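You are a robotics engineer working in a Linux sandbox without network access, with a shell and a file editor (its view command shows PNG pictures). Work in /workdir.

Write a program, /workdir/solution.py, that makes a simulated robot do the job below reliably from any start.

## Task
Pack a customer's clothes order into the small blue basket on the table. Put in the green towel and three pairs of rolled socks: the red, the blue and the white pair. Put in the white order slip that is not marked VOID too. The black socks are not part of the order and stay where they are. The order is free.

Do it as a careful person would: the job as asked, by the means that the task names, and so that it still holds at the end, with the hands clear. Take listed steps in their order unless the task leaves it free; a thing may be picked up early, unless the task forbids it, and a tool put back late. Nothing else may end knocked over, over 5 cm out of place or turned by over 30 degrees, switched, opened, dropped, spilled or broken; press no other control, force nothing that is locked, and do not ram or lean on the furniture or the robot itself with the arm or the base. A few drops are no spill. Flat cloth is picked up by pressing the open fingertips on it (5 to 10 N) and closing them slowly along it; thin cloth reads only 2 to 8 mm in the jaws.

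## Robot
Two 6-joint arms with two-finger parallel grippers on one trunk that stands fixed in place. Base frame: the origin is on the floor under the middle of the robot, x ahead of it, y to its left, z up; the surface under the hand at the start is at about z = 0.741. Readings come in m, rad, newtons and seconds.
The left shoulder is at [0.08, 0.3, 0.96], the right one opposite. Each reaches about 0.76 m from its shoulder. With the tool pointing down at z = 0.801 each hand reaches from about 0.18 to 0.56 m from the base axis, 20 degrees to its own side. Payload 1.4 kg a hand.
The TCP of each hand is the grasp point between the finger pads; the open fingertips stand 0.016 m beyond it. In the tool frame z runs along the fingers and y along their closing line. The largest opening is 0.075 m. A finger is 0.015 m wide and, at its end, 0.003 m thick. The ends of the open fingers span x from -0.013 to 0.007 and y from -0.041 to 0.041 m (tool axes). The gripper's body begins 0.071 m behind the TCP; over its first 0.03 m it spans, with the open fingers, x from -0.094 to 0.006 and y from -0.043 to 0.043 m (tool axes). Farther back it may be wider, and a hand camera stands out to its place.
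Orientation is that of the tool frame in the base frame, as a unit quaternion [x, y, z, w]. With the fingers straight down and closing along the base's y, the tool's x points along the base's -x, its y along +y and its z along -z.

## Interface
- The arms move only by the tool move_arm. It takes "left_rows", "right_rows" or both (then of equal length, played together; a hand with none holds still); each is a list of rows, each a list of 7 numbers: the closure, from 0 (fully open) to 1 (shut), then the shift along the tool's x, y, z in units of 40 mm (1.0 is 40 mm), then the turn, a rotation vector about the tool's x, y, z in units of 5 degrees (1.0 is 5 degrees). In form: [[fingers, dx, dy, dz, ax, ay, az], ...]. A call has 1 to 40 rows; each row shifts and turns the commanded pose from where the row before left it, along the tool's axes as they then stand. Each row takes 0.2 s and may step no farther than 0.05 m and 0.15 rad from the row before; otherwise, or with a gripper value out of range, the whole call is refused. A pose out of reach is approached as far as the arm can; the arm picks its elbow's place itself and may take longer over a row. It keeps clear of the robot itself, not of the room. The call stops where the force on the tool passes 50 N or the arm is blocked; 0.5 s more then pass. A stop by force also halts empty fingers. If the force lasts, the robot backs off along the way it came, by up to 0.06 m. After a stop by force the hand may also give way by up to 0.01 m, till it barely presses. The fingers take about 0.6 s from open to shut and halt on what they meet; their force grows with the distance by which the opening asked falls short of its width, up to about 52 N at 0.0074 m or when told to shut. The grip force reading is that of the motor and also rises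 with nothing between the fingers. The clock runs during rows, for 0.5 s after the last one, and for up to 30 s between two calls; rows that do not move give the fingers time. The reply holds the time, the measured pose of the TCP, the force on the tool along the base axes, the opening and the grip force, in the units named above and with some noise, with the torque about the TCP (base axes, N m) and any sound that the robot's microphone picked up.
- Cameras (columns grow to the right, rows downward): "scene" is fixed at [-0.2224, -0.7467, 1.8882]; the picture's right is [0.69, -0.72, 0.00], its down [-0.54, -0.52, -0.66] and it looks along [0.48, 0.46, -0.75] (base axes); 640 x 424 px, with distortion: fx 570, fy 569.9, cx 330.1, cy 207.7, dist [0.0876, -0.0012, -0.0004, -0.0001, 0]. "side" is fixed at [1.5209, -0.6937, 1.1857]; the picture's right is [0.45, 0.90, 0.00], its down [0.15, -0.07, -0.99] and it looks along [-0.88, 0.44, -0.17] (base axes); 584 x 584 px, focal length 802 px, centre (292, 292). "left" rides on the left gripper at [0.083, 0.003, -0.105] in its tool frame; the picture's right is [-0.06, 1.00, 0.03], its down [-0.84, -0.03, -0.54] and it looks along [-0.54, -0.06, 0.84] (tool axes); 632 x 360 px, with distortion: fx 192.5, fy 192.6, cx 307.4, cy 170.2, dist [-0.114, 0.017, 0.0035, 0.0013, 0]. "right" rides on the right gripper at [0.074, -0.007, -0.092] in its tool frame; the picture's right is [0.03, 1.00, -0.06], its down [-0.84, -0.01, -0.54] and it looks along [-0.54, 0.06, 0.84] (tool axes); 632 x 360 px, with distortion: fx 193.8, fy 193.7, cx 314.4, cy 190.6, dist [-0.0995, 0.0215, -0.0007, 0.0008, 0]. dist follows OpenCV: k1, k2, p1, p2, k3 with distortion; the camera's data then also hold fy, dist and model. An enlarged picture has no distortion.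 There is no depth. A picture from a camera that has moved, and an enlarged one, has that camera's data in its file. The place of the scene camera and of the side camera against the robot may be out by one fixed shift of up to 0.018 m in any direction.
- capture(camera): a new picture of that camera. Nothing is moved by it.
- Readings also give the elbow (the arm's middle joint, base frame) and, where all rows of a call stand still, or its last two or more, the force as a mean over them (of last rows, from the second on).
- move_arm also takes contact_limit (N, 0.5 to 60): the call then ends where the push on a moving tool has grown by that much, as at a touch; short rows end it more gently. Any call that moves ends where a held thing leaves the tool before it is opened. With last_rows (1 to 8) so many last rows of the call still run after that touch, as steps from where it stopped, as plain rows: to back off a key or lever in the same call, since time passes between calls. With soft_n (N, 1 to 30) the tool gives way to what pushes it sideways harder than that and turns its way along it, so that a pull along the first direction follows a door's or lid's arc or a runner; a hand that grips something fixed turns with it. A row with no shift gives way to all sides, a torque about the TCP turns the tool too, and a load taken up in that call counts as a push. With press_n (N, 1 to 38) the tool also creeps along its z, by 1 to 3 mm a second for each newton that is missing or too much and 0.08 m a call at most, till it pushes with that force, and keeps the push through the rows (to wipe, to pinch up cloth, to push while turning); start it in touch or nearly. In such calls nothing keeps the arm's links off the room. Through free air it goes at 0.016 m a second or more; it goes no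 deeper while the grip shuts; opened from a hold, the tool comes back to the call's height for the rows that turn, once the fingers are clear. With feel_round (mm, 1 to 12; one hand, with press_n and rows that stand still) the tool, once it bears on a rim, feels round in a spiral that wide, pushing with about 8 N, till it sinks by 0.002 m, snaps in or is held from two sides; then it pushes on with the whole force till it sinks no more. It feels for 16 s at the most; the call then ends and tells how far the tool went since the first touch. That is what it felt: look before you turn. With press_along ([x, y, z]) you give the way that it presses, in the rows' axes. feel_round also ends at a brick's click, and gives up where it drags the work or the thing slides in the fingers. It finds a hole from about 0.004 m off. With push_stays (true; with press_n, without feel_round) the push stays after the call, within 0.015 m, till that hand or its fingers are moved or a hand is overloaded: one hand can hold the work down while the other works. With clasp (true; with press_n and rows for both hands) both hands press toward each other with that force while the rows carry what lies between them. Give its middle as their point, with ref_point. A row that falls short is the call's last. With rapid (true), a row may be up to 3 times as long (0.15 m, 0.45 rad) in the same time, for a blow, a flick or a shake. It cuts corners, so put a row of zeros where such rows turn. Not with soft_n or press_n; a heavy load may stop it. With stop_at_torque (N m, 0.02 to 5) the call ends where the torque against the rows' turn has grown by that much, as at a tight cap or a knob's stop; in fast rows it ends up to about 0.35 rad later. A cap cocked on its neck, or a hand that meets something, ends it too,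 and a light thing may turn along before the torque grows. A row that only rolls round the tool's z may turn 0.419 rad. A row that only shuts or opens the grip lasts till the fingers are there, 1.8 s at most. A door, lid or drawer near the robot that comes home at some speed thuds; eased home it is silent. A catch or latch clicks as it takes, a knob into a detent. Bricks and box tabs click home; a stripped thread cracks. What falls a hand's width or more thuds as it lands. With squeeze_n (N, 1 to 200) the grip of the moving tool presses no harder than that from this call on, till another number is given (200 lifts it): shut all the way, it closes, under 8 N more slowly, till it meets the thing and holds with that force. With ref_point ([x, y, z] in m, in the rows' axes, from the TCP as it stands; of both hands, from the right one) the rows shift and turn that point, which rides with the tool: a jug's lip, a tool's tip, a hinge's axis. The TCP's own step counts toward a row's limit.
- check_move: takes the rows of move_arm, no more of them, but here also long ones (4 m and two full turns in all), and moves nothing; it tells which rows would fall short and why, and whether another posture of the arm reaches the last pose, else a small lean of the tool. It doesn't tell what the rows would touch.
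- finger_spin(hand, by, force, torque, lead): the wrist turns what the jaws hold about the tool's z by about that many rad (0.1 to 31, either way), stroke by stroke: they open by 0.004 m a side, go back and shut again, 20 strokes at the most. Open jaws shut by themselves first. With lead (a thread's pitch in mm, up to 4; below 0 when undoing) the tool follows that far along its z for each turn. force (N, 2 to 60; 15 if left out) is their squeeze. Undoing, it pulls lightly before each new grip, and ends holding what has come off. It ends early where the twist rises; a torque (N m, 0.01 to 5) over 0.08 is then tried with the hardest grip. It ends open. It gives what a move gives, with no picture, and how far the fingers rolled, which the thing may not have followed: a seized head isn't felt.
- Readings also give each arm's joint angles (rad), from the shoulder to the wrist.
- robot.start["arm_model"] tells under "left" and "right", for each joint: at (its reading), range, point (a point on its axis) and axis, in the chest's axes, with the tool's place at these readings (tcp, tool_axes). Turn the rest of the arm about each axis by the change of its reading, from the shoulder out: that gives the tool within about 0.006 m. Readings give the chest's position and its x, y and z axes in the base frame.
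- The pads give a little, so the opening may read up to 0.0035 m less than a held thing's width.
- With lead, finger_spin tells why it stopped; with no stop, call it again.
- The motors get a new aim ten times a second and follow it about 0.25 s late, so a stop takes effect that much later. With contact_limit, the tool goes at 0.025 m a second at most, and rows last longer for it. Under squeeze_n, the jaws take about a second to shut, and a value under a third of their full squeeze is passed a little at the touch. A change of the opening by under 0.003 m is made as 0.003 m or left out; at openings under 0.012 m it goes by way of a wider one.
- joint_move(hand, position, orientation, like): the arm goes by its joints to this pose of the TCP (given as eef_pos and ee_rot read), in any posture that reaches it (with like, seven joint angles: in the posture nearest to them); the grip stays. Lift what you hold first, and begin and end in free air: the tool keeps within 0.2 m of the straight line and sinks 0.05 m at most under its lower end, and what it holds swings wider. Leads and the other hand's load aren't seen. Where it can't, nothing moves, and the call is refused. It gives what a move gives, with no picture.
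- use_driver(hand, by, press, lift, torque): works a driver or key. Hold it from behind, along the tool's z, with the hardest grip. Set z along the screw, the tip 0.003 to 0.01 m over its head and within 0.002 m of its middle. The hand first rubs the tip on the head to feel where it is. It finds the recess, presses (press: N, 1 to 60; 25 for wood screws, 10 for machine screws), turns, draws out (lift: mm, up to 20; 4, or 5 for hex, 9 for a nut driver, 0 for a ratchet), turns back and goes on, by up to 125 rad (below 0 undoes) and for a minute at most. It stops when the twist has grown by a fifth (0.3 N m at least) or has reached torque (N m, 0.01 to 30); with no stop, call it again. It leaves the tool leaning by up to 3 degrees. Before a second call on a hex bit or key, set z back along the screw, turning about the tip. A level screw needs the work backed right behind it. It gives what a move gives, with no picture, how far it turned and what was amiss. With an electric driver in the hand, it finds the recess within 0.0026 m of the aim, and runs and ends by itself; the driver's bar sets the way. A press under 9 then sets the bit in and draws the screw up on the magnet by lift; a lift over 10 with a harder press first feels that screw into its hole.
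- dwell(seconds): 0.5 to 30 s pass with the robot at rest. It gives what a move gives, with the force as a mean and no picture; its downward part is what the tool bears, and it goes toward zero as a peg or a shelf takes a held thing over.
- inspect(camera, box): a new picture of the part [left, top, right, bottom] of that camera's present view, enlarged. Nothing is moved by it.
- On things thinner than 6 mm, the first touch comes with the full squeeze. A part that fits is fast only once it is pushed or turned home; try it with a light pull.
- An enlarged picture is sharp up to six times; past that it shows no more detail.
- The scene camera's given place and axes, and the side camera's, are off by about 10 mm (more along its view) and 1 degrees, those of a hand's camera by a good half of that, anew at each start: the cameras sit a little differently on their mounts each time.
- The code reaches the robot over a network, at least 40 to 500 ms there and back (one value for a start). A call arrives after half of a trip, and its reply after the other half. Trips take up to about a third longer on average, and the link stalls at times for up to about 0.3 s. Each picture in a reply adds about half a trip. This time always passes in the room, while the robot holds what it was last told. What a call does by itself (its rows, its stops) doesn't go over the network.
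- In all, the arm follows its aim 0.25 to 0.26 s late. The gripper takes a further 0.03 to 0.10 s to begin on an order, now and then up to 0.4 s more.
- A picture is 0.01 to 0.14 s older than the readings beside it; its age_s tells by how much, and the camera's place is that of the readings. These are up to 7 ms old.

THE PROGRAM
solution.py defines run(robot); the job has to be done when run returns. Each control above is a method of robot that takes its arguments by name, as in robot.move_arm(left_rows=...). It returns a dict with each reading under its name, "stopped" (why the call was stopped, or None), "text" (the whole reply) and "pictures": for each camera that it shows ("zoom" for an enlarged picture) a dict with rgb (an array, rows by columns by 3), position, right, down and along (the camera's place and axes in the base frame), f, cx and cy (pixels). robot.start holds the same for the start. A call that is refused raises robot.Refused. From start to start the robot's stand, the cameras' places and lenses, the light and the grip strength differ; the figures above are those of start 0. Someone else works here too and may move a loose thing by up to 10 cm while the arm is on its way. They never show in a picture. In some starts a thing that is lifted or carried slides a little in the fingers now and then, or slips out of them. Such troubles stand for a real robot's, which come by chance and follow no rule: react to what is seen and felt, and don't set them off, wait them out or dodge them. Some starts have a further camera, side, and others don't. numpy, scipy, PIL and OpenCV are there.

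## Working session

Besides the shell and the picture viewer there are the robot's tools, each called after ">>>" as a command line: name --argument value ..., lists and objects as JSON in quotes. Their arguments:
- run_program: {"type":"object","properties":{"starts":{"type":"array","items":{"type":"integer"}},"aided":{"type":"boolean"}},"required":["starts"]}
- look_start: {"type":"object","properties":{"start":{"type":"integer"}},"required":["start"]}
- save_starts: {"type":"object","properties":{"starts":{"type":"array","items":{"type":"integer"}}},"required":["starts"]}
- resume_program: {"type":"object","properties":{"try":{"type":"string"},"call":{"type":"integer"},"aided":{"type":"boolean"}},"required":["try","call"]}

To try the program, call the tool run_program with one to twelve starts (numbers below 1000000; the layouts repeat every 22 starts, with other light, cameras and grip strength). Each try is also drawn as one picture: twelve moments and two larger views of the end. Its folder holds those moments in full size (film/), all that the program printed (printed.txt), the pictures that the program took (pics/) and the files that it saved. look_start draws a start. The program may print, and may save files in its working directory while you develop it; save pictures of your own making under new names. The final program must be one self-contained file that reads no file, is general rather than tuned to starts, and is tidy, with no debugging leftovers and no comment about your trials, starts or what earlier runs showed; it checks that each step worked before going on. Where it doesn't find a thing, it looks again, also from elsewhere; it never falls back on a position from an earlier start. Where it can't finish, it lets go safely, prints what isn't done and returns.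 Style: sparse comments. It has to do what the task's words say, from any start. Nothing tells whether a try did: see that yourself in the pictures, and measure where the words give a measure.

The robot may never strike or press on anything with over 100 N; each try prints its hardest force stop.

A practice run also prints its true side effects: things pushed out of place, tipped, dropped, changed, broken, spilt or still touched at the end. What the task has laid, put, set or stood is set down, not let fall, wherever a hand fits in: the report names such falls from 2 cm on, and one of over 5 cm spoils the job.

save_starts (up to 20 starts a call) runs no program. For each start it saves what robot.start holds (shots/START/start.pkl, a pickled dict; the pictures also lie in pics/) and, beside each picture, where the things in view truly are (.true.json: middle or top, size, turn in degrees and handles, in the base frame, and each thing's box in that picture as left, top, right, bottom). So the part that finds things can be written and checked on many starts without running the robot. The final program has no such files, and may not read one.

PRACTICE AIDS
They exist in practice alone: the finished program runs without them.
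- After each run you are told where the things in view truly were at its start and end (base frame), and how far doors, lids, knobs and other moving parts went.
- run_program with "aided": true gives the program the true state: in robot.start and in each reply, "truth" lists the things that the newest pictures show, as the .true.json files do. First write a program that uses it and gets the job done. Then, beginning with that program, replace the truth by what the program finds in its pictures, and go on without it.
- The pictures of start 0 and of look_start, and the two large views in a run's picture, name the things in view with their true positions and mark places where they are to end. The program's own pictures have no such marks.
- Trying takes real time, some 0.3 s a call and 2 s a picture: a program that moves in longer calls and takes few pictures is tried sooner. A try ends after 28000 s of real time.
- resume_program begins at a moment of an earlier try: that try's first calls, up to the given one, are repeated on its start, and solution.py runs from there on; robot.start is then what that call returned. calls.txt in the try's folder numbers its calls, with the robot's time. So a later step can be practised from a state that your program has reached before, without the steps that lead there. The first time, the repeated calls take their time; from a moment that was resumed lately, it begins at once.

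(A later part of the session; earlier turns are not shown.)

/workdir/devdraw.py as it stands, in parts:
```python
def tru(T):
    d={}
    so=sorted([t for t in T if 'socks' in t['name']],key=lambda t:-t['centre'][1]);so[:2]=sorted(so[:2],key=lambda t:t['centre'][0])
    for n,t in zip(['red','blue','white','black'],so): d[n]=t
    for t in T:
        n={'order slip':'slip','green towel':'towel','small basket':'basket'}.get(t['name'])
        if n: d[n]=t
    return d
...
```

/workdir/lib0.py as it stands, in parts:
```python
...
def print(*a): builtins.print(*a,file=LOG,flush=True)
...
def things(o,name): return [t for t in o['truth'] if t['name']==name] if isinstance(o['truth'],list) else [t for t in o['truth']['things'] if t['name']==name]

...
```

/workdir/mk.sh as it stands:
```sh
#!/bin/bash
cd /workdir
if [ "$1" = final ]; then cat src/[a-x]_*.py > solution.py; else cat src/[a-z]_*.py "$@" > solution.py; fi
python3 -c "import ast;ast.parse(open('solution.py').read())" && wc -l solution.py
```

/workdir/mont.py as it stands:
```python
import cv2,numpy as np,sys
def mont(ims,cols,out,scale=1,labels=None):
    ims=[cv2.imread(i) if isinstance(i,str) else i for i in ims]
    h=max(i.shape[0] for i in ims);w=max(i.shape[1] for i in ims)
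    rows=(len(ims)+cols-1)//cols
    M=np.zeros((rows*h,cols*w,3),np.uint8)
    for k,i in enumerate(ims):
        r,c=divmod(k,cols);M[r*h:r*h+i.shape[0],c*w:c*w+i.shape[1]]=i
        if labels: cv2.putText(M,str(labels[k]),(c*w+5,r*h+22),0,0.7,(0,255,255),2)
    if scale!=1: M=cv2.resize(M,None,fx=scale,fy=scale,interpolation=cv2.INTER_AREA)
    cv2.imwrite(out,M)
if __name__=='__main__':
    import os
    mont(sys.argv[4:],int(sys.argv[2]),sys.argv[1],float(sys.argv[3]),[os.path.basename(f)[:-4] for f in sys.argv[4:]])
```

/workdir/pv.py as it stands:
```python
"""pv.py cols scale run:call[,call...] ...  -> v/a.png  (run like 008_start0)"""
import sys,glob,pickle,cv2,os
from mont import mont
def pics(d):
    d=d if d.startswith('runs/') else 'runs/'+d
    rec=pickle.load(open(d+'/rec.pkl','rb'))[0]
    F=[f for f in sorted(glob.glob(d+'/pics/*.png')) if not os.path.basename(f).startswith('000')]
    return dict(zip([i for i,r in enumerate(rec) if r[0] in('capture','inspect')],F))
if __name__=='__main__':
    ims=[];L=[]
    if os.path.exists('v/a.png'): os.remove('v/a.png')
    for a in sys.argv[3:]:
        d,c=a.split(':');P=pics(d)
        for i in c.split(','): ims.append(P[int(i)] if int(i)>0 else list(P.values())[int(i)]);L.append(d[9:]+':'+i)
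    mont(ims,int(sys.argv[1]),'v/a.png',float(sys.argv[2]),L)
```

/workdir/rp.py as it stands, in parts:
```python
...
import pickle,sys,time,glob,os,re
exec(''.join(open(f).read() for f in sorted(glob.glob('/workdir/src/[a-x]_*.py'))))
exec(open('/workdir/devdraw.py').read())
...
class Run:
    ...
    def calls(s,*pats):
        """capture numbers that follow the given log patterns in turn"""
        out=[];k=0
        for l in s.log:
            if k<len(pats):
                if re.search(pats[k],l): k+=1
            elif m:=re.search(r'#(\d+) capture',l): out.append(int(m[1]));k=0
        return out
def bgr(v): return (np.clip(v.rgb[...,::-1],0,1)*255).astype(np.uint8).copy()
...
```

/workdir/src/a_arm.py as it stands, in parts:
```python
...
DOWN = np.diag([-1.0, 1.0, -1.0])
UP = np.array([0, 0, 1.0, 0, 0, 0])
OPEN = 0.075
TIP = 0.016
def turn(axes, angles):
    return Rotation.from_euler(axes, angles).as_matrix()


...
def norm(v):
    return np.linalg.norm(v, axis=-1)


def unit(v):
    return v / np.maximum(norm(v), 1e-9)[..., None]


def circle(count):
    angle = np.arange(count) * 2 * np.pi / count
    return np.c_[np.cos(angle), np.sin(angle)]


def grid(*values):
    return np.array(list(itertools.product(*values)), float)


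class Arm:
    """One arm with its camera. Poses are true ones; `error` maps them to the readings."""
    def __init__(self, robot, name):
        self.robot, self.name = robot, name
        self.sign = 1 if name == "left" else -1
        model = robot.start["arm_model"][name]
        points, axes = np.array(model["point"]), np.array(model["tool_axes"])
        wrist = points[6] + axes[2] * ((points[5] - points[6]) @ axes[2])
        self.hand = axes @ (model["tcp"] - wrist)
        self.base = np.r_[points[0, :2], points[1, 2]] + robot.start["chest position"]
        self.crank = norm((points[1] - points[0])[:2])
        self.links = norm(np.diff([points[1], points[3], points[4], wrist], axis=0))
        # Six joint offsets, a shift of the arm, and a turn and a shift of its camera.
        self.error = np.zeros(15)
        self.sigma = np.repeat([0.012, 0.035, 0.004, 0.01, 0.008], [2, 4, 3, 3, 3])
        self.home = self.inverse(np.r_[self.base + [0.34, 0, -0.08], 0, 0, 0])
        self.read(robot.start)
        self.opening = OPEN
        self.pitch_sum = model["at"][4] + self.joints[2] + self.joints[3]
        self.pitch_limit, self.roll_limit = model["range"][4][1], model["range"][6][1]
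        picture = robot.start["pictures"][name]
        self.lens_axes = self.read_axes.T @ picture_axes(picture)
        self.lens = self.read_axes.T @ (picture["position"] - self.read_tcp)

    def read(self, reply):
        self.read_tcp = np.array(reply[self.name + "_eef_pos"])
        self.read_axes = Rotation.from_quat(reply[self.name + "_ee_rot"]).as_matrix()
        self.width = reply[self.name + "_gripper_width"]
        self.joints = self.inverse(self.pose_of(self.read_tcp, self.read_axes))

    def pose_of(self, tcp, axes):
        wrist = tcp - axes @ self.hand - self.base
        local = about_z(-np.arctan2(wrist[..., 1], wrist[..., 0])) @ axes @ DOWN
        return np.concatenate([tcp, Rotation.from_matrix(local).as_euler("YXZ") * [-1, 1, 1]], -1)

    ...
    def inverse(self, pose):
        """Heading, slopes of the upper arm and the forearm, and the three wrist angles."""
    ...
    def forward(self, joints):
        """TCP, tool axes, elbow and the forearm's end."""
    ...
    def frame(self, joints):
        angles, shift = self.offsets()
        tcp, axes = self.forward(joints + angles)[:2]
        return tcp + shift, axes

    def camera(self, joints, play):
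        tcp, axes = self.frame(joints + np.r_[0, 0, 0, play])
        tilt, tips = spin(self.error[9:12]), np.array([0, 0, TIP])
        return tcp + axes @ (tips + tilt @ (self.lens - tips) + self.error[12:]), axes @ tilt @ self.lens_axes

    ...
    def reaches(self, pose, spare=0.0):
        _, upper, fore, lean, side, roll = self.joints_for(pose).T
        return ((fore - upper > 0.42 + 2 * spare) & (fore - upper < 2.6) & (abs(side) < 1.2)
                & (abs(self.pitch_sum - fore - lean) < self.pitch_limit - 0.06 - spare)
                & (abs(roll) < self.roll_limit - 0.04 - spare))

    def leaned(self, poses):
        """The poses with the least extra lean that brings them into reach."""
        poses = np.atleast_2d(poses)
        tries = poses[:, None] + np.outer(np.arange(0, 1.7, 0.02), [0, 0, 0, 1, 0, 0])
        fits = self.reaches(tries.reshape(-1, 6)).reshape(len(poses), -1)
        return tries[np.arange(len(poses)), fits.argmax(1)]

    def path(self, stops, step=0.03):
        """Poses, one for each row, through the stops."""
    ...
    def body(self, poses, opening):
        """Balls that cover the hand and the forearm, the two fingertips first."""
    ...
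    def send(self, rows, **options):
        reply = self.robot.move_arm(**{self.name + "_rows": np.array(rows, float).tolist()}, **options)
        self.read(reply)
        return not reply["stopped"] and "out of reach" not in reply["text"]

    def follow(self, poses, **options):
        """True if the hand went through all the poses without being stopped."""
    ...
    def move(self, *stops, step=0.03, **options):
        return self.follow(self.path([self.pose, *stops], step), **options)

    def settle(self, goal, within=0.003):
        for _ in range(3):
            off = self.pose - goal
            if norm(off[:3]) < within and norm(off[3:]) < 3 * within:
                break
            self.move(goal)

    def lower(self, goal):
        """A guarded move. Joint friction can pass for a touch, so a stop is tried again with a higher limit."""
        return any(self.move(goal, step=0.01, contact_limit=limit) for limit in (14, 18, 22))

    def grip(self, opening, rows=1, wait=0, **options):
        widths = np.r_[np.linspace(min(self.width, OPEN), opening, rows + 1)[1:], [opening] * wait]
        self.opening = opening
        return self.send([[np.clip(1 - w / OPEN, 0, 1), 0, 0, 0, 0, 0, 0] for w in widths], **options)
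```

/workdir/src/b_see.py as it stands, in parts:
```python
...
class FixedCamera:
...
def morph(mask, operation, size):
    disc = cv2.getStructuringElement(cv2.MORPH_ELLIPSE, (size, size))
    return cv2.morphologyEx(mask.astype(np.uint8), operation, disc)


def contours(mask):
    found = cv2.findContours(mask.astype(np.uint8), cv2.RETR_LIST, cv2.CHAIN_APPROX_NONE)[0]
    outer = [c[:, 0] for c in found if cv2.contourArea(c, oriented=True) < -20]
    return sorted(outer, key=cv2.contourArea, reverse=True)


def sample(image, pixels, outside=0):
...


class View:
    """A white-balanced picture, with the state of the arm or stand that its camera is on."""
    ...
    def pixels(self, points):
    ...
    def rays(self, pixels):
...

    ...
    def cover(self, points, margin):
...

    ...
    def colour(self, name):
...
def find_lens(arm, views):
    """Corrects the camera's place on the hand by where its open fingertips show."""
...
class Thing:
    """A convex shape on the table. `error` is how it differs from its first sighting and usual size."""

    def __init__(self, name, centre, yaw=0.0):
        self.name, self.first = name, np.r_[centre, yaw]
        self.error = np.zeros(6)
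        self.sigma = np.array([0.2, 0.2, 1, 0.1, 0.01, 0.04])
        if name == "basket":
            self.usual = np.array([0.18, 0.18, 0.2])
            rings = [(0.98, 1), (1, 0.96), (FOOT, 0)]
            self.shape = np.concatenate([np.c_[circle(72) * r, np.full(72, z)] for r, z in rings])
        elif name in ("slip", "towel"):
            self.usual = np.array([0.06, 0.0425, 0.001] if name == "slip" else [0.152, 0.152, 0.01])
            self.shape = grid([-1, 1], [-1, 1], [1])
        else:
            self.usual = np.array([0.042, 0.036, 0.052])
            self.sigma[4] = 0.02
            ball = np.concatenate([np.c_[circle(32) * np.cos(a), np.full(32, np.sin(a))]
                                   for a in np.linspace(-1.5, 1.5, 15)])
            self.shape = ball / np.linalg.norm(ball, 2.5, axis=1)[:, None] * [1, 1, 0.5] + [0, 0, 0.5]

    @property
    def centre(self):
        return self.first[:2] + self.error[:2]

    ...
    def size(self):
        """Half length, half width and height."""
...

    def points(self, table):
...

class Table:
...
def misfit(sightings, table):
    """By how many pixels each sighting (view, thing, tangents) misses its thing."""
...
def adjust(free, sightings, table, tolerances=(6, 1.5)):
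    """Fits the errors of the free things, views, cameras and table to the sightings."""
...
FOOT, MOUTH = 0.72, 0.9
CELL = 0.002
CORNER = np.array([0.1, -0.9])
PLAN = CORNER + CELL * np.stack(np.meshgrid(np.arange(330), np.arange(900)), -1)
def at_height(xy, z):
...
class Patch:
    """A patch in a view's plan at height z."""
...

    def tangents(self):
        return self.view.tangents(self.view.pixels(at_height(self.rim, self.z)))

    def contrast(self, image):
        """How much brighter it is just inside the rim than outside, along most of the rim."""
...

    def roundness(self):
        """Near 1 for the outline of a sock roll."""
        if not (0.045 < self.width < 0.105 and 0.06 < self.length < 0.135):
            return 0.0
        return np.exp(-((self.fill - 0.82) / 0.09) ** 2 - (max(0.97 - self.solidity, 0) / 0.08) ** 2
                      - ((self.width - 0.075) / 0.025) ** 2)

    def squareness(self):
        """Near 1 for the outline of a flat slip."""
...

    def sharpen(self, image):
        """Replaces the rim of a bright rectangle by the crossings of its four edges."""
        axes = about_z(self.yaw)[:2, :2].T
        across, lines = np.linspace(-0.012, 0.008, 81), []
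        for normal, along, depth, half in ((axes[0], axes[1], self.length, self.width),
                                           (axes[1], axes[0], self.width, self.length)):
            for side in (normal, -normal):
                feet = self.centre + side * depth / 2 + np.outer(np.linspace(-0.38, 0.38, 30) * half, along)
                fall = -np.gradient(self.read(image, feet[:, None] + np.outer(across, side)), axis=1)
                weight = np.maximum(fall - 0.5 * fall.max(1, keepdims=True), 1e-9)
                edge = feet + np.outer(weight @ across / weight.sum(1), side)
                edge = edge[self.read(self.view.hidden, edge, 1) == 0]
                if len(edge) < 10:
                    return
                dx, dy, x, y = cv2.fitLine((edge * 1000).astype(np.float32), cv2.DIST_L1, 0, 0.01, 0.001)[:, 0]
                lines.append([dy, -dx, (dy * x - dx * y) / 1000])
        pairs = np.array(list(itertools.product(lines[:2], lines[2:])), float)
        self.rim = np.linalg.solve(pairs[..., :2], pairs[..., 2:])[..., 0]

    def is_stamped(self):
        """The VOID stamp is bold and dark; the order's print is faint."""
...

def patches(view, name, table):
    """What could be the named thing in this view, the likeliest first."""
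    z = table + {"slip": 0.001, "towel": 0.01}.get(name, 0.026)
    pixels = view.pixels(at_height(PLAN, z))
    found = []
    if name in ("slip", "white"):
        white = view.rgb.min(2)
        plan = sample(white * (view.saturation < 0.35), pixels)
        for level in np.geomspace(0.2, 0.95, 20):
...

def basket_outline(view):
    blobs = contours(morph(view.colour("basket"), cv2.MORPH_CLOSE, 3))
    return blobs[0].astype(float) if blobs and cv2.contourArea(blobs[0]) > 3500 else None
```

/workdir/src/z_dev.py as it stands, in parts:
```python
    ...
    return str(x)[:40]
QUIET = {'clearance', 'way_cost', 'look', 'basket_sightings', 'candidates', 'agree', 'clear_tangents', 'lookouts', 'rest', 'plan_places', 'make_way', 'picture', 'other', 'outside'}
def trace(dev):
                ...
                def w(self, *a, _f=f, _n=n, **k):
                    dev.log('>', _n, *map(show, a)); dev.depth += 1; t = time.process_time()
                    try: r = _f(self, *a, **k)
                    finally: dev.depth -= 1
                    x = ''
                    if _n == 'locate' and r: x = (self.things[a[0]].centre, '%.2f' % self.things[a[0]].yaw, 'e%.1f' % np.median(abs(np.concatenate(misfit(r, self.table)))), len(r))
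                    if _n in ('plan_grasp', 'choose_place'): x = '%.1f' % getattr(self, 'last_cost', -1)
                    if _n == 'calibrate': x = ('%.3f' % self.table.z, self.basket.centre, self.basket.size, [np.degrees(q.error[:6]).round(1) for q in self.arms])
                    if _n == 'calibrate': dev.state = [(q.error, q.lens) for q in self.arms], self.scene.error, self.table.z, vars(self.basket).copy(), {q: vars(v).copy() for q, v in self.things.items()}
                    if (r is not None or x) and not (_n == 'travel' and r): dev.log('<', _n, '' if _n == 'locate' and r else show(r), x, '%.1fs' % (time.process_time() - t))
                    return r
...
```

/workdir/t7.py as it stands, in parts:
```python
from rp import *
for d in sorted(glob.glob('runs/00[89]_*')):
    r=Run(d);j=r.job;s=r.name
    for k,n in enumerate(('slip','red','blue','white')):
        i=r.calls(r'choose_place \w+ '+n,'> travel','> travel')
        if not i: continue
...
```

```bash
cd /workdir && python3 - <<'EOF'
def edit(f,*pairs):
    s=open(f).read()
    for a,b in pairs:
        assert s.count(a)==1,(f,a,s.count(a))
        s=s.replace(a,b)
    open(f,'w').write(s)
s=open('src/a_arm.py').read()
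s=s[:s.index("    def settle(self")]+'''    def lower(self, goal):
        """A guarded move. Joint friction can pass for a touch, so a stop is tried again with a higher limit."""
        return any(self.move(goal, step=0.01, contact_limit=limit) for limit in (14, 18, 22))

    def is_at(self, pose, within, angle):
        off = self.pose - self.leaned(pose)[0]
        return norm(off[:3]) < within and norm(off[3:]) < angle

    def grip(self, opening, step=OPEN, wait=1, **options):
        """Moves the fingers step by step, with so many rows for each step."""
        now, self.opening = min(self.width, OPEN), opening
        widths = np.linspace(now, opening, max(int(abs(opening - now) / step), 1) + 1)[1:]
        return self.send([[1 - w / OPEN, 0, 0, 0, 0, 0, 0] for w in np.repeat(widths, wait)], **options)


'''
open('src/a_arm.py','w').write(s)
edit('src/a_arm.py',
('''        self.read(reply)
        return not reply["stopped"] and''','''        self.read(reply)
        self.stopped = bool(reply["stopped"])
        return not self.stopped and'''),
("        self.opening = OPEN\n","        self.opening, self.stopped = OPEN, False\n"),
('''    def leaned(self''','''    def ceiling(self, poses):
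        """How high the TCP gets over each pose."""
        reach = self.links.sum() + self.hand[2] - 0.04
        return self.base[2] + np.sqrt(np.maximum(reach ** 2 - norm(poses[:, :2] - self.base[:2]) ** 2, 0))

    def leaned(self'''))
s=open('src/b_see.py').read()
a,b=s.index("def patches("),s.index("def basket_outline")
s=s[:a]+'''def white_patches(view, z, likeness, gaps):
    """Pale patches that stand out from the table; dark seams as wide as the gaps are bridged."""
    white = view.rgb.min(2)
    plan = sample(white * (view.saturation < 0.35), view.pixels(at_height(PLAN, z)))
    for level, gap in itertools.product(np.geomspace(0.2, 0.95, 20), gaps):
        for contour in contours(morph(morph(plan > level, cv2.MORPH_CLOSE, gap), cv2.MORPH_OPEN, 11)):
            if 0.002 < cv2.contourArea(contour) * CELL ** 2 < 0.018:
                patch = Patch(view, contour, z)
                patch.score = 2.5 * likeness(patch) * patch.contrast(white) * patch.shown * patch.on_table()
                yield patch


def coloured_patches(view, z, name):
    plan = morph(sample(view.colour(name), view.pixels(at_height(PLAN, z))) > 0.5, cv2.MORPH_CLOSE, 3)
    for contour in contours(morph(plan, cv2.MORPH_OPEN, 7 if name == "towel" else 15)):
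        patch = Patch(view, contour, z)
        if name == "towel":
            patch.score = min(patch.area / 0.03, 3) * (patch.length < 0.75)
        else:
            patch.score = patch.roundness() * patch.shown
        yield patch


def patches(view, name, table, rumpled):
    """What could be the named thing in this view, the likeliest first."""
    if name == "slip":
        found = white_patches(view, table + (0.01 if rumpled else 0.001),
                              Patch.compactness if rumpled else Patch.squareness, (5,))
    elif name == "white":
        found = white_patches(view, table + 0.026, Patch.roundness, (5, 13))
    else:
        found = coloured_patches(view, table + (0.01 if name == "towel" and not rumpled else 0.026), name)
    distinct = []
    for patch in sorted(found, key=lambda p: -p.score):
        if patch.score > 0.2 and all(norm(patch.centre - other.centre) > 0.04 for other in distinct):
            distinct.append(patch)
    if name == "slip":
        distinct = [p for p in distinct if not p.is_stamped() or rumpled and p.squareness() < 0.5]
        for patch in [] if rumpled else distinct:
            patch.sharpen(view.rgb.min(2))
    return distinct


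def depth_in(plan):
    return cv2.distanceTransform(plan.astype(np.uint8), cv2.DIST_L2, 5) * CELL


def peak(plan):
    return PLAN.reshape(-1, 2)[plan.argmax()]


'''+s[b:]
open('src/b_see.py','w').write(s.rstrip()+'\n\n\n')
edit('src/b_see.py',
('''    def roundness(self)''','''    def on_table(self):
        """Low for a bit of floor that shows between the table and the robot's black shelf."""
        around = self.read(self.view.value, self.rim + unit(self.rim - self.centre) * 0.012, 1)
        return max(1 - 2.5 * np.mean(around < 0.13), 0)

    def roundness(self)'''),
('''    def sharpen(self''','''    def compactness(self):
        """Near 1 for the outline of a slip, creased or not."""
        if not (0.035 < self.width < 0.115 and 0.07 < self.length < 0.165):
            return 0.0
        return np.exp(-((1 - self.solidity) / 0.25) ** 2)

    def sharpen(self'''),
('''    def tangents(self):
''','''    def plan(self):
        outline = np.round((self.rim - CORNER) / CELL).astype(np.int32)
        return cv2.fillPoly(np.zeros(PLAN.shape[:2], np.uint8), [outline], 1)

    def tangents(self):
'''),
('''    def __init__(self, name, centre, yaw=0.0):''','''    def __init__(self, name, centre, yaw=0.0, size=None):'''),
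('''[1, 1, 0.5] + [0, 0, 0.5]
''','''[1, 1, 0.5] + [0, 0, 0.5]
        if size is not None:
            self.usual, self.sigma[3:] = np.array(size), 0.005
'''))
EOF
cat > ed.py <<'EOF'
def edit(f,*pairs):
    f='/workdir/src/'+f;s=open(f).read()
    for a,b in pairs:
        assert s.count(a)==1,(f,a,s.count(a))
        s=s.replace(a,b)
    open(f,'w').write(s)
EOF
cat > src/c_room.py <<'EOF'
SOCKS = ("red", "blue", "white")
LOOSE = ("slip", *SOCKS, "black", "towel")
ALIKE = {"slip": "white", "white": "slip"}


class Room:
    """What is known of the table, the basket and the things beside it."""

    def __init__(self, robot):
        self.robot = robot
        self.arms = [Arm(robot, "right"), Arm(robot, "left")]
        self.scene = FixedCamera(robot, "scene")
        self.table = self.basket = None
        self.things, self.sizes, self.rumpled = {}, {}, set()

    @property
    def rim(self):
        return self.table.z + self.basket.size[2]

    def beyond_rim(self, xy):
        return norm(xy - self.basket.centre) - self.basket.size[0]

    def ring(self, part):
        return at_height(self.basket.centre + part * self.basket.size[0] * circle(72), self.rim)

    def picture(self, rig):
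        return self.robot.capture(camera=rig.name)["pictures"][rig.name]

    def look(self, rig):
        return View(self.picture(rig), rig)

    def basket_sightings(self, views, basket):
        outlines = [(view, basket_outline(view)) for view in views]
        sightings = [(view, basket, view.tangents(outline)) for view, outline in outlines if outline is not None]
        return [s for s in sightings if len(s[2]) >= 6]

    def fits(self, sightings):
        return np.mean(abs(np.concatenate(misfit(sightings, self.table))) < 3) > 0.5

    def find_basket(self, views):
        normal, aim = np.diag([0, 0, 0.01]), np.array([0, 0, 0.01 * (self.arms[0].base[2] - 0.15)])
        seen = [sighting[0] for sighting in self.basket_sightings(views, None)]
        if len(seen) < 2:
            return False
        for view in seen:
            place, axes = view.camera()
            ray = axes @ unit(view.rays(basket_outline(view)).mean(0))
            across = np.eye(3) - np.outer(ray, ray)
            normal, aim = normal + across, aim + across @ place
        middle = np.linalg.solve(normal, aim)
        basket, self.table = Thing("basket", middle[:2]), Table(middle[2] - 0.12)
        sightings = self.basket_sightings(views, basket)
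        adjust([basket, self.table, self.scene, *self.arms], sightings, self.table, (40, 6, 1.5))
        self.basket = basket if self.fits(sightings) else None
        return self.basket is not None

    def basket_moved(self, views):
        """Follows the basket if it no longer stands where it stood."""
        basket = Thing("basket", self.basket.centre, size=self.basket.size)
        sightings = self.basket_sightings(views, basket)
        if not sightings:
            return False
        adjust([basket], sightings, self.table, (3,))
        if not self.fits(sightings):
            adjust([basket], sightings, self.table, (40, 6, 1.5))
        if not self.fits(sightings) or norm(basket.centre - self.basket.centre) < 0.01:
            return False
        self.basket = basket
        return True

    def candidates(self, view, name, near):
        """Patches like the named thing that lie in reach and outside the basket, the likeliest first."""
        basket = view.cover(self.basket.points(self.table.z), 0)
        alike = self.things.get(ALIKE.get(name))
        found = [patch for patch in patches(view, name, self.table.z, name in self.rumpled)
                 if min(norm(patch.centre - arm.base[:2]) for arm in self.arms) < 0.7
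                 and patch.read(basket, patch.rim).mean() < (0.85 if name == "towel" else 0.6)
                 and (alike is None or norm(patch.centre - alike.centre) > 0.04)]
        for patch in found if near is not None else []:
            patch.score /= 1 + (norm(patch.centre - near) / 0.25) ** 4
        return sorted((patch for patch in found if patch.score > 0.15), key=lambda p: -p.score)

    def agree(self, views, name, near):
        """The patches at the place where the views best agree on the named thing."""
        found = [self.candidates(view, name, near) for view in views]
        groups = [[same[0] for some in found if (same := [p for p in some if norm(p.centre - seed.centre) < 0.07])]
                  for seed in itertools.chain(*found)]
        return sorted(max(groups, key=lambda group: sum(p.score for p in group), default=[]), key=lambda p: -p.score)

    def clear_tangents(self, patch):
        """A patch's tangents, less those where the basket may hide it."""
        view = patch.view
        view.hidden, own = view.hidden | view.cover(self.basket.points(self.table.z), 5), view.hidden
        tangents = patch.tangents()
        view.hidden = own
        return tangents

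    def locate(self, name, views, near=None, votes=1):
        """Notes where the named thing lies, if enough of the views show it, and returns its sightings."""
        found = self.agree(views, name, near)
        if len(found) < votes:
            return []
        best, tangents, fits = found[0], [self.clear_tangents(patch) for patch in found], []
        if name == "towel" and name in self.rumpled:
            plan = best.plan()
            best.centre = peak(plan + depth_in(plan) + 2 * np.minimum(self.beyond_rim(PLAN) - 0.05, 0))
        for yaw in (0,) if name in ("slip", "towel") else (0, 1, 2):
            thing = Thing(name, best.centre, best.yaw + yaw, self.sizes.get(name))
            sightings = [(patch.view, thing, planes) for patch, planes in zip(found, tangents)]
            fits.append((0 if name in self.rumpled else adjust([thing], sightings, self.table), thing, sightings))
        _, self.things[name], sightings = min(fits, key=lambda fit: fit[0])
        return sightings

    def calibrate(self, views):
        """Finds the things in the views and fits them together with the arms' and cameras' errors."""
        self.things, self.sizes = {}, {}
        sightings = self.basket_sightings(views, self.basket)
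        for name in LOOSE:
            sightings += self.locate(name, views)
        adjust([self.basket, *self.things.values(), self.table, self.scene, *self.arms, *views], sightings, self.table)
        self.sizes = {name: thing.size for name, thing in self.things.items()}

    def in_basket(self, view, name):
        """The plan of where the thing's colour shows through the basket's mouth."""
        mask = view.colour(name)
        if name == "blue" and mask.any():
            tint = view.rgb[..., 1] / (view.rgb[..., 2] + 1e-3)
            mask &= tint < 0.85 * np.median(tint[mask])
        elif name in ALIKE:
            mask = (view.saturation < 0.35) & (view.value > 0.15) & ~view.colour("towel")
        plan = sample(mask & (view.cover(self.ring(MOUTH), 0) > 0), view.pixels(at_height(PLAN, self.table.z + 0.03)))
        floor = norm(PLAN - self.basket.centre) < FOOT * self.basket.size[0] + 0.01
        return morph((plan > 0.5) & floor, cv2.MORPH_OPEN, 15)

    def draped(self, view):
        """Notes the middle of where the towel hangs over the rim, if it does."""
        green = np.all([sample(view.colour("towel"), view.pixels(self.ring(part))) > 0.5
                        for part in (0.92, 0.95, 0.98)], 0)
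        if green.sum() < 3:
            return False
        middle = np.argmax(green * (circle(72) @ circle(72)[green].mean(0) + 1))
        self.things["towel"] = Thing("towel", self.ring(0.95)[middle, :2], middle * np.pi / 36, self.basket.size)
        return True


EOF
cat > src/d_plan.py <<'EOF'
MARGIN = 0.035
FLOOR = 0.005


class Planner(Room):
    """Chooses poses and ways that keep clear of the basket, the table, the socks and the robot's shelf."""

    def clearance(self, arm, poses, opening=OPEN, load=None, besides=None):
        """The least gap at each pose. A load is a ball (depth, radius) under the TCP."""
        centres, radii = arm.body(poses, opening)
        over_table = (centres[:, 4:, 2] - radii[4:]).min(1) - self.table.z + 0.01
        if load:
            centres = np.concatenate([centres, poses[:, None, :3] - [0, 0, load[0]]], 1)
            radii = np.r_[radii, load[1]]
        shelf = abs(centres - arm.base * [1, 0, 1] + [0.2, 0, 0.1]) - [0.29, abs(arm.base[1]) + 0.12, 0.035]
        gaps = [norm(np.maximum(shelf, 0))]
        section = np.stack([norm(centres[..., :2] - self.basket.centre), centres[..., 2] - self.table.z], -1)
        wall = np.array([[FOOT, 0], [MOUTH, 1], [1, 0.98]]) * self.basket.size[1:]
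        for start, run in zip(wall, np.diff(wall, axis=0)):
            along = np.clip((section - start) @ run / (run @ run), 0, 1)
            gaps.append(norm(section - start - along[..., None] * run))
        for name, thing in self.things.items():
            if name in (*SOCKS, "black") and name != besides:
                gaps.append(norm(centres - np.r_[thing.centre, self.table.z + 0.02]) - 0.038)
        return np.minimum((np.min(gaps, 0) - radii).min(1), np.minimum(over_table, 4 * over_table - 0.07))

    def way_cost(self, arm, starts, ends, **hand):
        """How badly the straight ways come too near something; infinite if the end is out of reach."""
        cost = np.full(len(ends), np.inf)
        fits = arm.reaches(ends, 0.05)
        if fits.any():
            starts, ends = arm.leaned(starts[fits]), ends[fits]
            gaps = [self.clearance(arm, starts + part * (ends - starts), **hand) for part in np.linspace(0, 1, 9)]
            cost[fits] = (np.maximum(MARGIN - np.min(gaps, 0), 0) / 0.01) ** 2 + 100 * ~arm.reaches(starts)
        return cost

    def plan_grasp(self, name):
        """The best arm, the pose that it takes the thing in, and the pose that it comes from."""
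        thing = self.things[name]
        flat, on_rim = name not in SOCKS, thing.size[2] > 0.1
        hemmed = self.beyond_rim(thing.centre) < 0.06 and not on_rim
        off, tip, cant, out = grid(np.arange(24) * np.pi / 12, np.arange(-7, 8) * 0.12,
                                   [0] if flat else [-0.24, -0.12, 0, 0.12, 0.24], [0, 0.02] if hemmed else [0]).T
        axes = turn("ZYX", np.c_[thing.yaw + off, tip, cant]) @ DOWN
        tcp = at_height(thing.centre + np.outer(out, unit(thing.centre - self.basket.centre)),
                        self.table.z + (TIP + thing.size[2] if flat else 0.55 * thing.size[2]))
        across = 40 if on_rim else {"slip": 1, "towel": 0}.get(name, 8)
        askew = across * np.sin(off) ** 2 + 4 * tip ** 2 + 25 * cant ** 2 + 100 * out
        plans = []
        for arm in self.arms:
            grasps = arm.pose_of(tcp, axes)
            hovers = arm.pose_of(tcp - 0.05 * axes[..., 2] + [0, 0, 0.05], axes)
            cost = askew + self.way_cost(arm, hovers, grasps, besides=name)
            cost += 0.1 * norm(grasps - arm.pose) + flat * np.sin(grasps[:, 5]) ** 2 - arm.sign * thing.centre[1]
            best = cost.argmin()
            plans.append((cost[best], arm, grasps[best], hovers[best]))
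        cost, *plan = min(plans, key=lambda plan: plan[0])
        return plan if cost < 40 else None

    def places(self, arm, height, opening, load):
        """For spots across the basket's floor: the cost, the best pose there and the pose over the rim."""
        spots = self.basket.centre + np.r_[[[0, 0]], 0.025 * circle(6), 0.048 * circle(12), 0.065 * circle(12)]
        angles = grid(np.arange(7) * 0.14 - 0.14, [-0.25, 0, 0.25], np.arange(-3, 4) * 0.6)
        poses = np.c_[np.tile(np.r_[spots[0], height], (len(angles), 1)), angles]
        axes = arm.forward(arm.inverse(poses))[1]
        tips = grid([-0.013, 0.007], [-opening / 2 - 0.003, opening / 2 + 0.003], [TIP])
        poses[:, 2] = np.maximum(height, self.table.z + FLOOR + 0.008 - (axes[:, 2] @ tips.T).min(1))
        awkward = 2 * norm(angles[:, :2]) ** 2 + 0.1 * abs(angles[:, 2] - arm.pose[5])
        awkward += ((poses[:, 2] - height) / 0.01) ** 2
        slant = axes[:, :2, 2] / axes[:, 2:, 2] * (self.rim - height)
        for spot in spots:
            poses[:, :2] = spot
            entries = poses.copy()
            entries[:, :2] += 0.6 * slant + 0.4 * (spots[0] - spot)
            entries[:, 2] = np.minimum(self.rim + 0.05 + sum(load), arm.ceiling(entries))
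            cost = awkward + self.way_cost(arm, entries, poses, opening=opening, load=(0.005, 0.025))
            best = cost.argmin()
            yield cost[best], poses[best].copy(), entries[best]

    def plan_place(self, arm, height, opening, load, taken=(), count=1):
        """The pose to let go in and the one over the rim; room is left for `count` things beside those taken."""
        cost, poses, entries = map(np.array, zip(*self.places(arm, height, opening, load)))
        spots = poses[:, :2] - self.basket.centre
        sets = np.array(list(itertools.combinations(range(len(spots)), count)))
        total = (np.minimum(cost, 200) + (norm(spots) / (0.06 if count + len(taken) > 1 else 0.015)) ** 2)[sets].sum(1)
        for a, b in itertools.combinations([*spots[sets.T], *taken], 2):
            total += (np.maximum(0.095 - norm(a - b), 0) / 0.01) ** 2
        best = max(sets[total.argmin()], key=lambda i: norm(poses[i, :2] - arm.base[:2]))
        return (poses[best], entries[best]) if cost[best] < 30 else None

    def route(self, arm, goal, load, besides):
        """The shortest way that keeps clear, or else the clearest one."""
        ends = np.array([arm.pose, arm.leaned(goal)[0]])
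        away = unit(ends[:, :2] - self.basket.centre) * (self.beyond_rim(ends[:, :2]) > 0)[:, None]
        ways = [[]]
        for over, out in grid([0.05, 0.11], [0, 0.05, 0.1]):
            vias = ends.copy()
            vias[:, :2] += out * away
            vias[:, 2] = np.maximum(vias[:, 2], np.minimum(self.rim + over + sum(load or ()), arm.ceiling(vias)))
            ways += [vias[:1], vias[1:], vias]
        enough = min(MARGIN, *self.clearance(arm, ends, arm.opening, load, besides)) - 0.005

        def merit(path):
            return min(enough, *self.clearance(arm, path, arm.opening, load, besides)) + arm.reaches(path).all()

        return max((arm.path([ends[0], *way, ends[1]]) for way in ways), key=merit)

    def travel(self, arm, goal, load=None, besides=None):
        for _ in range(3):
            if arm.follow(self.route(arm, goal, load, besides)):
                return True
            if arm.stopped:
                break
        return False


EOF
cat > src/e_job.py <<'EOF'
ORDER = {"slip": "order slip", "red": "red socks", "blue": "blue socks", "white": "white socks", "towel": "green towel"}


class Job(Planner):
    def __init__(self, robot):
        super().__init__(robot)
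        self.packed, self.white_area = {}, 0.0

    @staticmethod
    def rest(arm):
        return np.r_[arm.base + [0.23, 0.12 * arm.sign, 0.07], 0, 0, -0.55 * arm.sign]

    def other(self, arm):
        return self.arms[arm is self.arms[0]]

    def lookouts(self, arm):
        """Poses that look into the basket and at the table on this arm's side."""
        (x, y), radius, s = self.basket.centre, self.basket.size[0], arm.sign
        near = self.basket.centre + 0.13 * unit(arm.base[:2] - self.basket.centre)
        return np.array([[*near, self.rim + 0.1, 0.3, 0, 0],
                         [x - 0.06, y + s * (radius + 0.17), self.rim + 0.04, 0, 0, 1.1 * s],
                         [x - 0.05, y + s * (radius + 0.2), self.rim + 0.07, 0, 0, -1.2 * s]])

    def park(self, arm):
        if not arm.is_at(self.rest(arm), 0.03, 0.3):
            self.travel(arm, self.rest(arm))

    def look_from(self, arm, pose, besides=None):
        self.park(self.other(arm))
        arm.opening = OPEN
        self.travel(arm, pose, besides=besides)
        if arm.width < 0.9 * OPEN:
            arm.grip(OPEN)
        return self.look(arm)

    def survey(self):
        views = []
        for arm in self.arms:
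            first = View(self.robot.start["pictures"][arm.name], arm)
            arm.move(self.rest(arm))
            picture = self.picture(arm)
            find_lens(arm, [first, View(picture, arm)])
            views.append(View(picture, arm))
        views.append(self.look(self.scene))
        if not self.find_basket(views):
            for arm in self.arms:
                arm.move(self.rest(arm) + [-0.04, 0.08 * arm.sign, 0.08, 0, 0, -0.7 * arm.sign])
            views += [self.look(rig) for rig in (*self.arms, self.scene)]
            if not self.find_basket(views):
                return False
        self.calibrate(views)
        views += [self.look_from(arm, pose) for arm in self.arms[::-1] for pose in self.lookouts(arm)]
        self.calibrate(views)
        return True

    def search(self, name, near):
        """Looks for the thing on the table, from one place after another."""
        views, needed = [], 2 if name in ALIKE else 1
        for arm in sorted(self.arms, key=lambda arm: 0 if near is None else norm(near - arm.base[:2])):
            inside, outward, inward = self.lookouts(arm)
            for pose in (inward, self.rest(arm), inside, outward, inside + [0, 0, 0, 0, 0, 1.5 * arm.sign]):
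                views.append(self.look_from(arm, pose))
                if len(views) == 2:
                    views.append(self.look(self.scene))
                if len(views) > 2 and self.locate(name, views, near, needed):
                    return True
        return bool(self.locate(name, views, None, 2))

    def approach(self, name):
        """Hovers over the thing and looks, until the hand is where the newest look wants it."""
        plan = self.plan_grasp(name)
        for _ in range(4):
            if not plan:
                break
            arm, grasp, hover = plan
            view = self.look_from(arm, hover, name)
            if grasp[2] < self.rim and not self.locate(name, [view], grasp[:2]):
                break
            plan = self.plan_grasp(name)
            if plan and plan[0].is_at(plan[2], 0.06 if name == "towel" else 0.03, 0.5):
                return plan
        return None

    def pinch(self, arm, grasp, opening, force):
        """Presses the open fingertips on a flat thing and closes them slowly along it."""
        arm.opening = opening
        for height in (0.03, 0.015, -0.005):
            arm.move(grasp + height * UP, step=0.01)
        press = {"press_n": force, "press_along": (-arm.frame(arm.joints)[1][2]).tolist()} if force else {}
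        for _ in range(3):
            arm.grip(min(arm.width, opening), wait=8, squeeze_n=200, **press)
            if arm.grip(0, step=0.005, wait=2, **press):
                break
        arm.move(arm.pose + 0.04 * UP, step=0.01)

    def take(self, name, attempt, arm, grasp, hover):
        if not arm.is_at(hover, 0.015, 0.1):
            arm.move(hover)
        if name in SOCKS:
            arm.move((grasp + hover) / 2, step=0.015)
            arm.lower(grasp)
            arm.grip(0, wait=3, squeeze_n=20)
        elif name == "slip":
            tilt = (0, 0, 0.025, -0.025)[attempt % 4]
            wide = 0.04 if attempt else 0.026
            self.pinch(arm, grasp + [0, 0, 0, 0, tilt, 0], wide, 9 if attempt else 7)
        else:
            self.pinch(arm, grasp, OPEN, 8 if grasp[2] < self.rim else 0)
        arm.move(hover, step=0.015)

    def holds(self, arm, name):
        if arm.stopped:
            arm.grip(0, wait=3)
        return arm.width > {"slip": 0.0006, "towel": 0.0015}.get(name, 0.004)

    def let_go(self, arm, opening, above):
        arm.grip(opening, step=0.012)
        arm.move(arm.pose + 0.03 * UP, step=0.01)
        arm.move(above)

    def deliver(self, name, arm, grasp, hover):
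        """Sets the held thing down in the basket, or back where it lay if the way in is barred."""
        if name in SOCKS:
            taken = [spot for other, spot in self.packed.items() if other in SOCKS]
            opening, load = OPEN, (0.005, 0.04)
            wish = (grasp[2] + FLOOR, opening, load, taken, len(SOCKS) - len(taken))
        elif name == "slip":
            opening, load = 0.035, (0.005, 0.05)
            wish = (grasp[2] + FLOOR + 0.05 * bool(self.packed), opening, load)
        else:
            opening, load = 0.05, (0.28 if name in self.rumpled else 0.17, 0.08)
            wish = (self.table.z + 0.11, opening, load)
        for _ in range(5):
            plan = self.plan_place(arm, *wish)
            if not plan:
                break
            place, entry = plan
            arrived = self.travel(arm, entry, load, name)
            if not self.holds(arm, name):
                return
            if not arrived or self.basket_moved([self.look(self.scene), self.look(self.other(arm))]):
                continue
            if arm.lower(place + 0.03 * UP):
                arm.lower(place)
            if arm.pose[2] < place[2] + 0.06 or not self.holds(arm, name):
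                return self.let_go(arm, opening, entry)
            arm.move(entry)
        self.travel(arm, hover, load, name)
        arm.lower(grasp)
        self.let_go(arm, opening, hover)

    def check_basket(self, name, arm, let_go_at):
        """Looks into the basket and notes whether the thing now lies in it."""
        view = self.look_from(arm, self.lookouts(arm)[0])
        self.basket_moved([view])
        before, self.white_area = self.white_area, self.in_basket(view, "white").sum() * CELL ** 2
        new = ALIKE.get(name) not in self.packed or self.beyond_rim(let_go_at) < -0.05 \
            or self.white_area > before + 0.0015
        if name == "towel" and self.draped(view):
            new = False
        for thing in [*self.packed] + [name] * new:
            plan = self.in_basket(view, thing)
            if plan.any():
                self.packed[thing] = peak(depth_in(plan)) - self.basket.centre

    def pack(self, name):
        near = None
        for attempt in range(7):
            if name not in self.things and not self.search(name, near):
                return
            plan = self.approach(name)
            near = self.things[name].centre
            if not plan:
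                del self.things[name]
                continue
            arm = plan[0]
            self.take(name, attempt, *plan)
            held = self.holds(arm, name)
            if held:
                del self.things[name]
                self.deliver(name, *plan)
            if name not in SOCKS:
                self.rumpled.add(name)
            if held:
                near = arm.pose[:2]
                self.check_basket(name, arm, near)
                if name in self.packed:
                    return


def run(robot):
    job = Job(robot)
    if job.survey():
        for name in ORDER:
            job.pack(name)
        for arm in job.arms:
            job.park(arm)
    left = [label for name, label in ORDER.items() if name not in job.packed]
    print("Not packed: " + ", ".join(left) if left else "The order is packed.")
EOF
python3 - <<'EOF'
import sys;sys.path.insert(0,'/workdir')
from ed import edit
edit('z_dev.py',("'plan_places', 'make_way', 'picture', 'other', 'outside'}","'places', 'park', 'picture', 'other', 'beyond_rim', 'ring', 'fits', 'route', 'in_basket', 'look_from'}"),
("                    if _n in ('plan_grasp', 'choose_place'): x = '%.1f' % getattr(self, 'last_cost', -1)\n","                    if _n == 'check_basket': x = str(self.packed).replace('array', '') + ' %.4f' % self.white_area\n"))
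edit('e_job.py',("[name] * new","[name] * bool(new)"))
EOF
./mk.sh; cat > t6.py <<'EOF'
from rp import *
ims=[];L=[]
for d in sorted(glob.glob('runs/00[89]_*')):
    r=Run(d);j=r.job;i=r.calls('pack white')[0];v=r.view(i);T=tru(r.rec[0][2]['truth']);j.sizes={n:t.size for n,t in j.things.items()}
    P=j.candidates(v,'white',j.things['white'].centre);j.locate('white',[v],j.things['white'].centre)
    s=r.name+str([(p.centre,round(float(p.score),2)) for p in P])+' err %s yaw %.2f'%(j.things['white'].centre-T['white']['centre'][:2],j.things['white'].yaw%np.pi)
    for k,n in enumerate(('slip','red','blue','white','towel')):
        i=r.calls(r'choose_place \w+ '+n,'> travel','> travel')
        if i: v=r.view(i[0]);s+=' |'+','.join('%d'%(j.in_basket(v,q).sum()*4e-2) for q in('white','red','blue','towel'))+('D' if j.draped(v) else '')
    print(s.replace('array',''));s='    '
    B=j.basket
    for i in r.calls('choose_place','> travel'):
        V=[r.view(i),r.view(i+1)]
        for sh in ([0,0],[.07,-.07],[-.07,.07]):
            j.basket=Thing('basket',B.centre+sh,size=B.size);m=j.basket_moved(V);s+='%s%.0f '%('m' if m else '-',1000*norm(j.basket.centre-B.centre))
        s+='| '
    print(s)
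EOF
python3 t6.py
```

```text
1119 solution.py
008_0[(([ 0.276, -0.476]), 1.22)] err [ 0.002 -0.004] yaw 1.57 |62,0,0,0 |44,75,0,0 |10,73,77,0 |69,72,77,0 |39,0,0,320
    -0 m2 m2 | -0 m2 m2 | -0 m2 m2 | -0 m2 m2 | -0 m1 m1 | 
008_15[(([ 0.297, -0.379]), 1.37)] err [ 0.    -0.001] yaw 1.56 |87,0,0,0 |64,81,0,0 |29,71,82,0 |81,62,80,0 |0,22,0,330
    -0 m6 m6 | -0 m6 m6 | -0 m5 m5 | -0 m6 m6 | -0 m3 m3 | 
009_1[(([ 0.264, -0.444]), 0.66)] err [ 0.001 -0.006] yaw 1.43 |66,0,0,0 |61,56,0,0 |17,55,57,0 |0,0,30,219
    -0 m0 m0 | -0 m0 m0 | -0 m0 m0 | -0 m1 m1 | 
009_10[(([ 0.355, -0.468]), 1.3)] err [ 0.001 -0.006] yaw 1.55 |67,0,0,0 |9,50,0,0 |10,49,61,0 |37,49,61,0 |0,0,33,236
    -0 m1 m1 | -0 m1 m0 | -0 m2 m2 | -0 m1 m1 | -0 m3 m3 | 
009_2[(([ 0.332, -0.274]), 0.99)] err [-0.001  0.001] yaw 1.58 |76,0,0,0 |68,58,0,0 |45,57,61,0 |87,54,68,0 |33,34,0,211
    -0 m0 m0 | -0 m1 m1 | m23 m23 m23 | m23 m23 m23 | m23 m23 m23 | 
009_3[(([ 0.339, -0.423]), 1.91)] err [-0.    -0.005] yaw 1.67 |60,0,0,0 |62,56,0,0 |8,56,56,0 |65,58,56,0 |0,0,0,385
    -0 m1 m1 | -0 m1 m1 | -0 m9 m9 | -0 m9 m9 | -0 m10 m10 | 
009_5[(([ 0.363, -0.391]), 0.45)] err [0.008 0.003] yaw 0.26 |53,0,0,0 |6,55,0,0 |0,56,69,0 |64,55,70,0 |19,0,6,235
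    -0 m0 m0 | -0 m1 m1 | m24 m24 m24 | m24 m24 m24 | m25 m25 m25 | 
009_7[(([ 0.357, -0.466]), 1.5)] err [-0.003  0.002] yaw 1.65 |64,0,0,0 |36,60,0,0 |33,62,70,0 |108,61,71,0 |35,0,0,376
    -0 m5 m6 | -0 m6 m6 | -0 m7 m7 | -0 m5 m5 | -0 m1 m1 | 
```

```bash
cd /workdir && cat > t6.py <<'EOF'
from rp import *
ims=[];L=[]
for d in sorted(glob.glob('runs/00[89]_*')):
    r=Run(d);j=r.job;T=tru(r.rec[0][2]['truth']);c=np.array(T['white']['centre'][:2]);last=r.calls('pack white')[0]
    I=[i for i in r.P if i<20 and list(r.rec[i][2]['pictures'])[0]!='left']+[r.calls('pack red')[0],last];s=r.name
    del I[2]
    for i in I:
        v=r.view(i);P=[p for p in j.candidates(v,'white',None) if norm(p.centre-c)<.04]
        g=np.linspace(-.08,.08,160);xy=c+np.stack(np.meshgrid(g,g),-1);im=sample(bgr(v),v.pixels(at_height(xy,j.table.z+.026))).astype(np.uint8)
        for p in P: cv2.polylines(im,[((p.rim-c)*1000+80).astype(np.int32)],True,(0,0,255),1)
        ims.append(im);s+=' %.2f'%(P[0].score if P else 0)
    print(s)
mont(ims,12,'v/a.png',.85)
EOF
python3 t6.py
```

```text
008_0 0.77 0.55 1.19 0.97 0.73 1.22
008_15 0.70 0.00 1.30 0.82 0.84 1.37
009_1 0.59 0.00 1.82 0.84 0.73 0.66
009_10 1.15 1.10 1.35 1.03 1.05 1.30
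009_2 0.85 0.74 1.51 0.79 0.74 0.99
009_3 1.54 0.49 2.01 1.49 0.00 1.91
009_5 0.47 0.48 0.77 0.50 0.00 0.45
009_7 1.00 0.00 1.35 1.34 0.74 1.50
```

View /workdir/v/a.png

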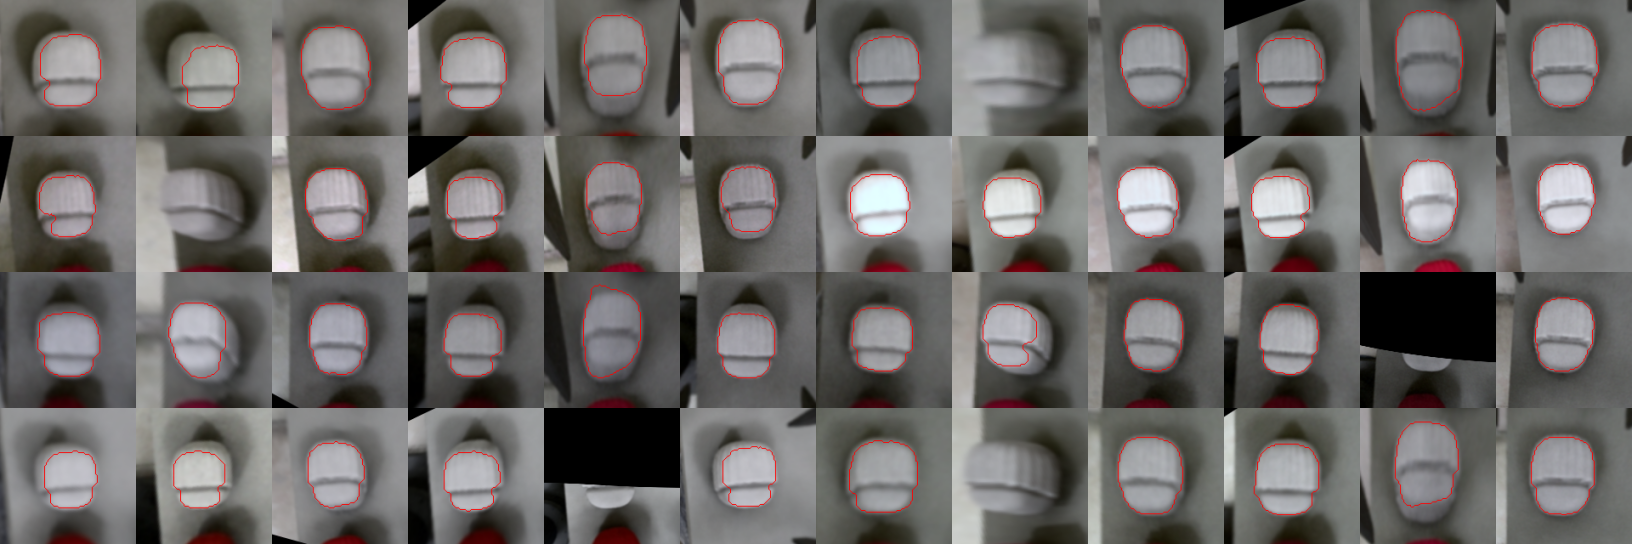

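```bash
cd /workdir && python3 - <<'EOF'
from ed import edit
edit('b_see.py',('''    def sharpen(self''','''    def across_seam(self):
        """The heading of a sock roll: square to the dark seam of its cuff."""
        steps = np.arange(-25, 26) * CELL
        offsets = np.stack(np.meshgrid(steps, steps), -1)
        seam = cv2.morphologyEx(self.read(self.view.value, self.centre + offsets), cv2.MORPH_BLACKHAT, np.ones((9, 9)))
        dy, dx = np.gradient(cv2.GaussianBlur(seam, (0, 0), 1.5))
        return np.angle(((dx + 1j * dy) ** 2)[norm(offsets) < 0.38 * self.width].sum()) / 2

    def sharpen(self'''))
EOF
cat > t6.py <<'EOF'
from rp import *
for d in sorted(glob.glob('runs/00[89]_*')):
    r=Run(d);j=r.job;T=tru(r.rec[0][2]['truth']);u=np.subtract(T['blue']['centre'],T['red']['centre']);y0=np.arctan2(u[1],u[0])+np.pi/2;s=r.name
    for n in SOCKS:
        c=np.array(T[n]['centre'][:2]);s+=' |'
        for i in [i for i in r.P if i<20 and list(r.rec[i][2]['pictures'])[0]!='left']+[r.calls('pack '+n)[0]]:
            v=r.view(i);P=[p for p in j.candidates(v,n,None) if norm(p.centre-c)<.04]
            s+=' %3.0f'%((np.degrees(P[0].across_seam()-y0)+90)%180-90) if P else '   .'
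    print(s)
EOF
python3 t6.py
```

```text
008_0 |  -6  -2   .  -5 -10  -6 |   5  28  -1   5  10   5 |   2   2   .   3   2   1
008_15 |  -4   3   .   . -13  -5 |   . -14   .   4   5   4 |   1   .   .   3   2   2
009_1 |  -6   4   .   . -21  -6 |   7  11  -1   7  -3   4 |   1   .   .   6   1   1
009_10 |  -7  -9   .   . -30  -7 |   6   9  -5   4  11   4 |  -1   0   .   3   0   0
009_2 |  -7   .   .   . -10  -6 |  50   .   .   5  12   6 |   3   8   .   3   2   2
009_3 |  -8  -1   . -86  -6  -5 |  10   8  -1   4   5   5 |   1   5   .   1   2   1
009_5 |  -9 -11   .   . -51 -85 |  28  -2   2   4  80   3 |   1   2   .   4   1   1
009_7 |  -6   0   .  -5  -8  -6 |   4   6  -4   5   5   3 |  -0   .   .   3   2   1
```

```bash
cd /workdir && python3 - <<'EOF'
from ed import edit
edit('b_see.py',('''        seam = cv2.morphologyEx(self.read(self.view.value, self.centre + offsets), cv2.MORPH_BLACKHAT, np.ones((9, 9)))
''','''        grey = self.read(self.view.rgb.sum(2), self.centre + offsets)
        seam = cv2.morphologyEx(grey, cv2.MORPH_BLACKHAT, np.ones((9, 9)))
'''),("0.38 * self.width].sum","0.3 * self.width].sum"))
EOF
python3 t6.py
```

```text
008_0 |  -4  -3   .  -5 -30  -6 |   6  11  -0   5  18   6 |   2   2   .   4   3   2
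008_15 | -44   5   .   .  -7  -5 |   . -10   .   5  36   4 |   2   .   .   3   3   2
009_1 |  -1   4   .   . -22  -6 |   3  11   1   4  60   3 |   1   .   .   4   2   1
009_10 | -10 -17   .   . -70  -8 |   8   4  -3   3  68   4 |  -1  -0   .   2   0  -0
009_2 |  79   .   .   . -83  -5 |  31   .   .   5  85   7 |   3   7   .   2   2   2
009_3 |  -7  -0   .  65  88  58 |  16   8  -1   3  57   5 |   0   4   .   1   2   1
009_5 |  -9  -2   .   . -85  77 |  12  -2   2   3 -88   2 |   2   2   .   3   2   1
009_7 |  -5   1   .  -4 -24  -6 |   5   7  -2   4   6   3 |  -1   .   .   3   3   1
```

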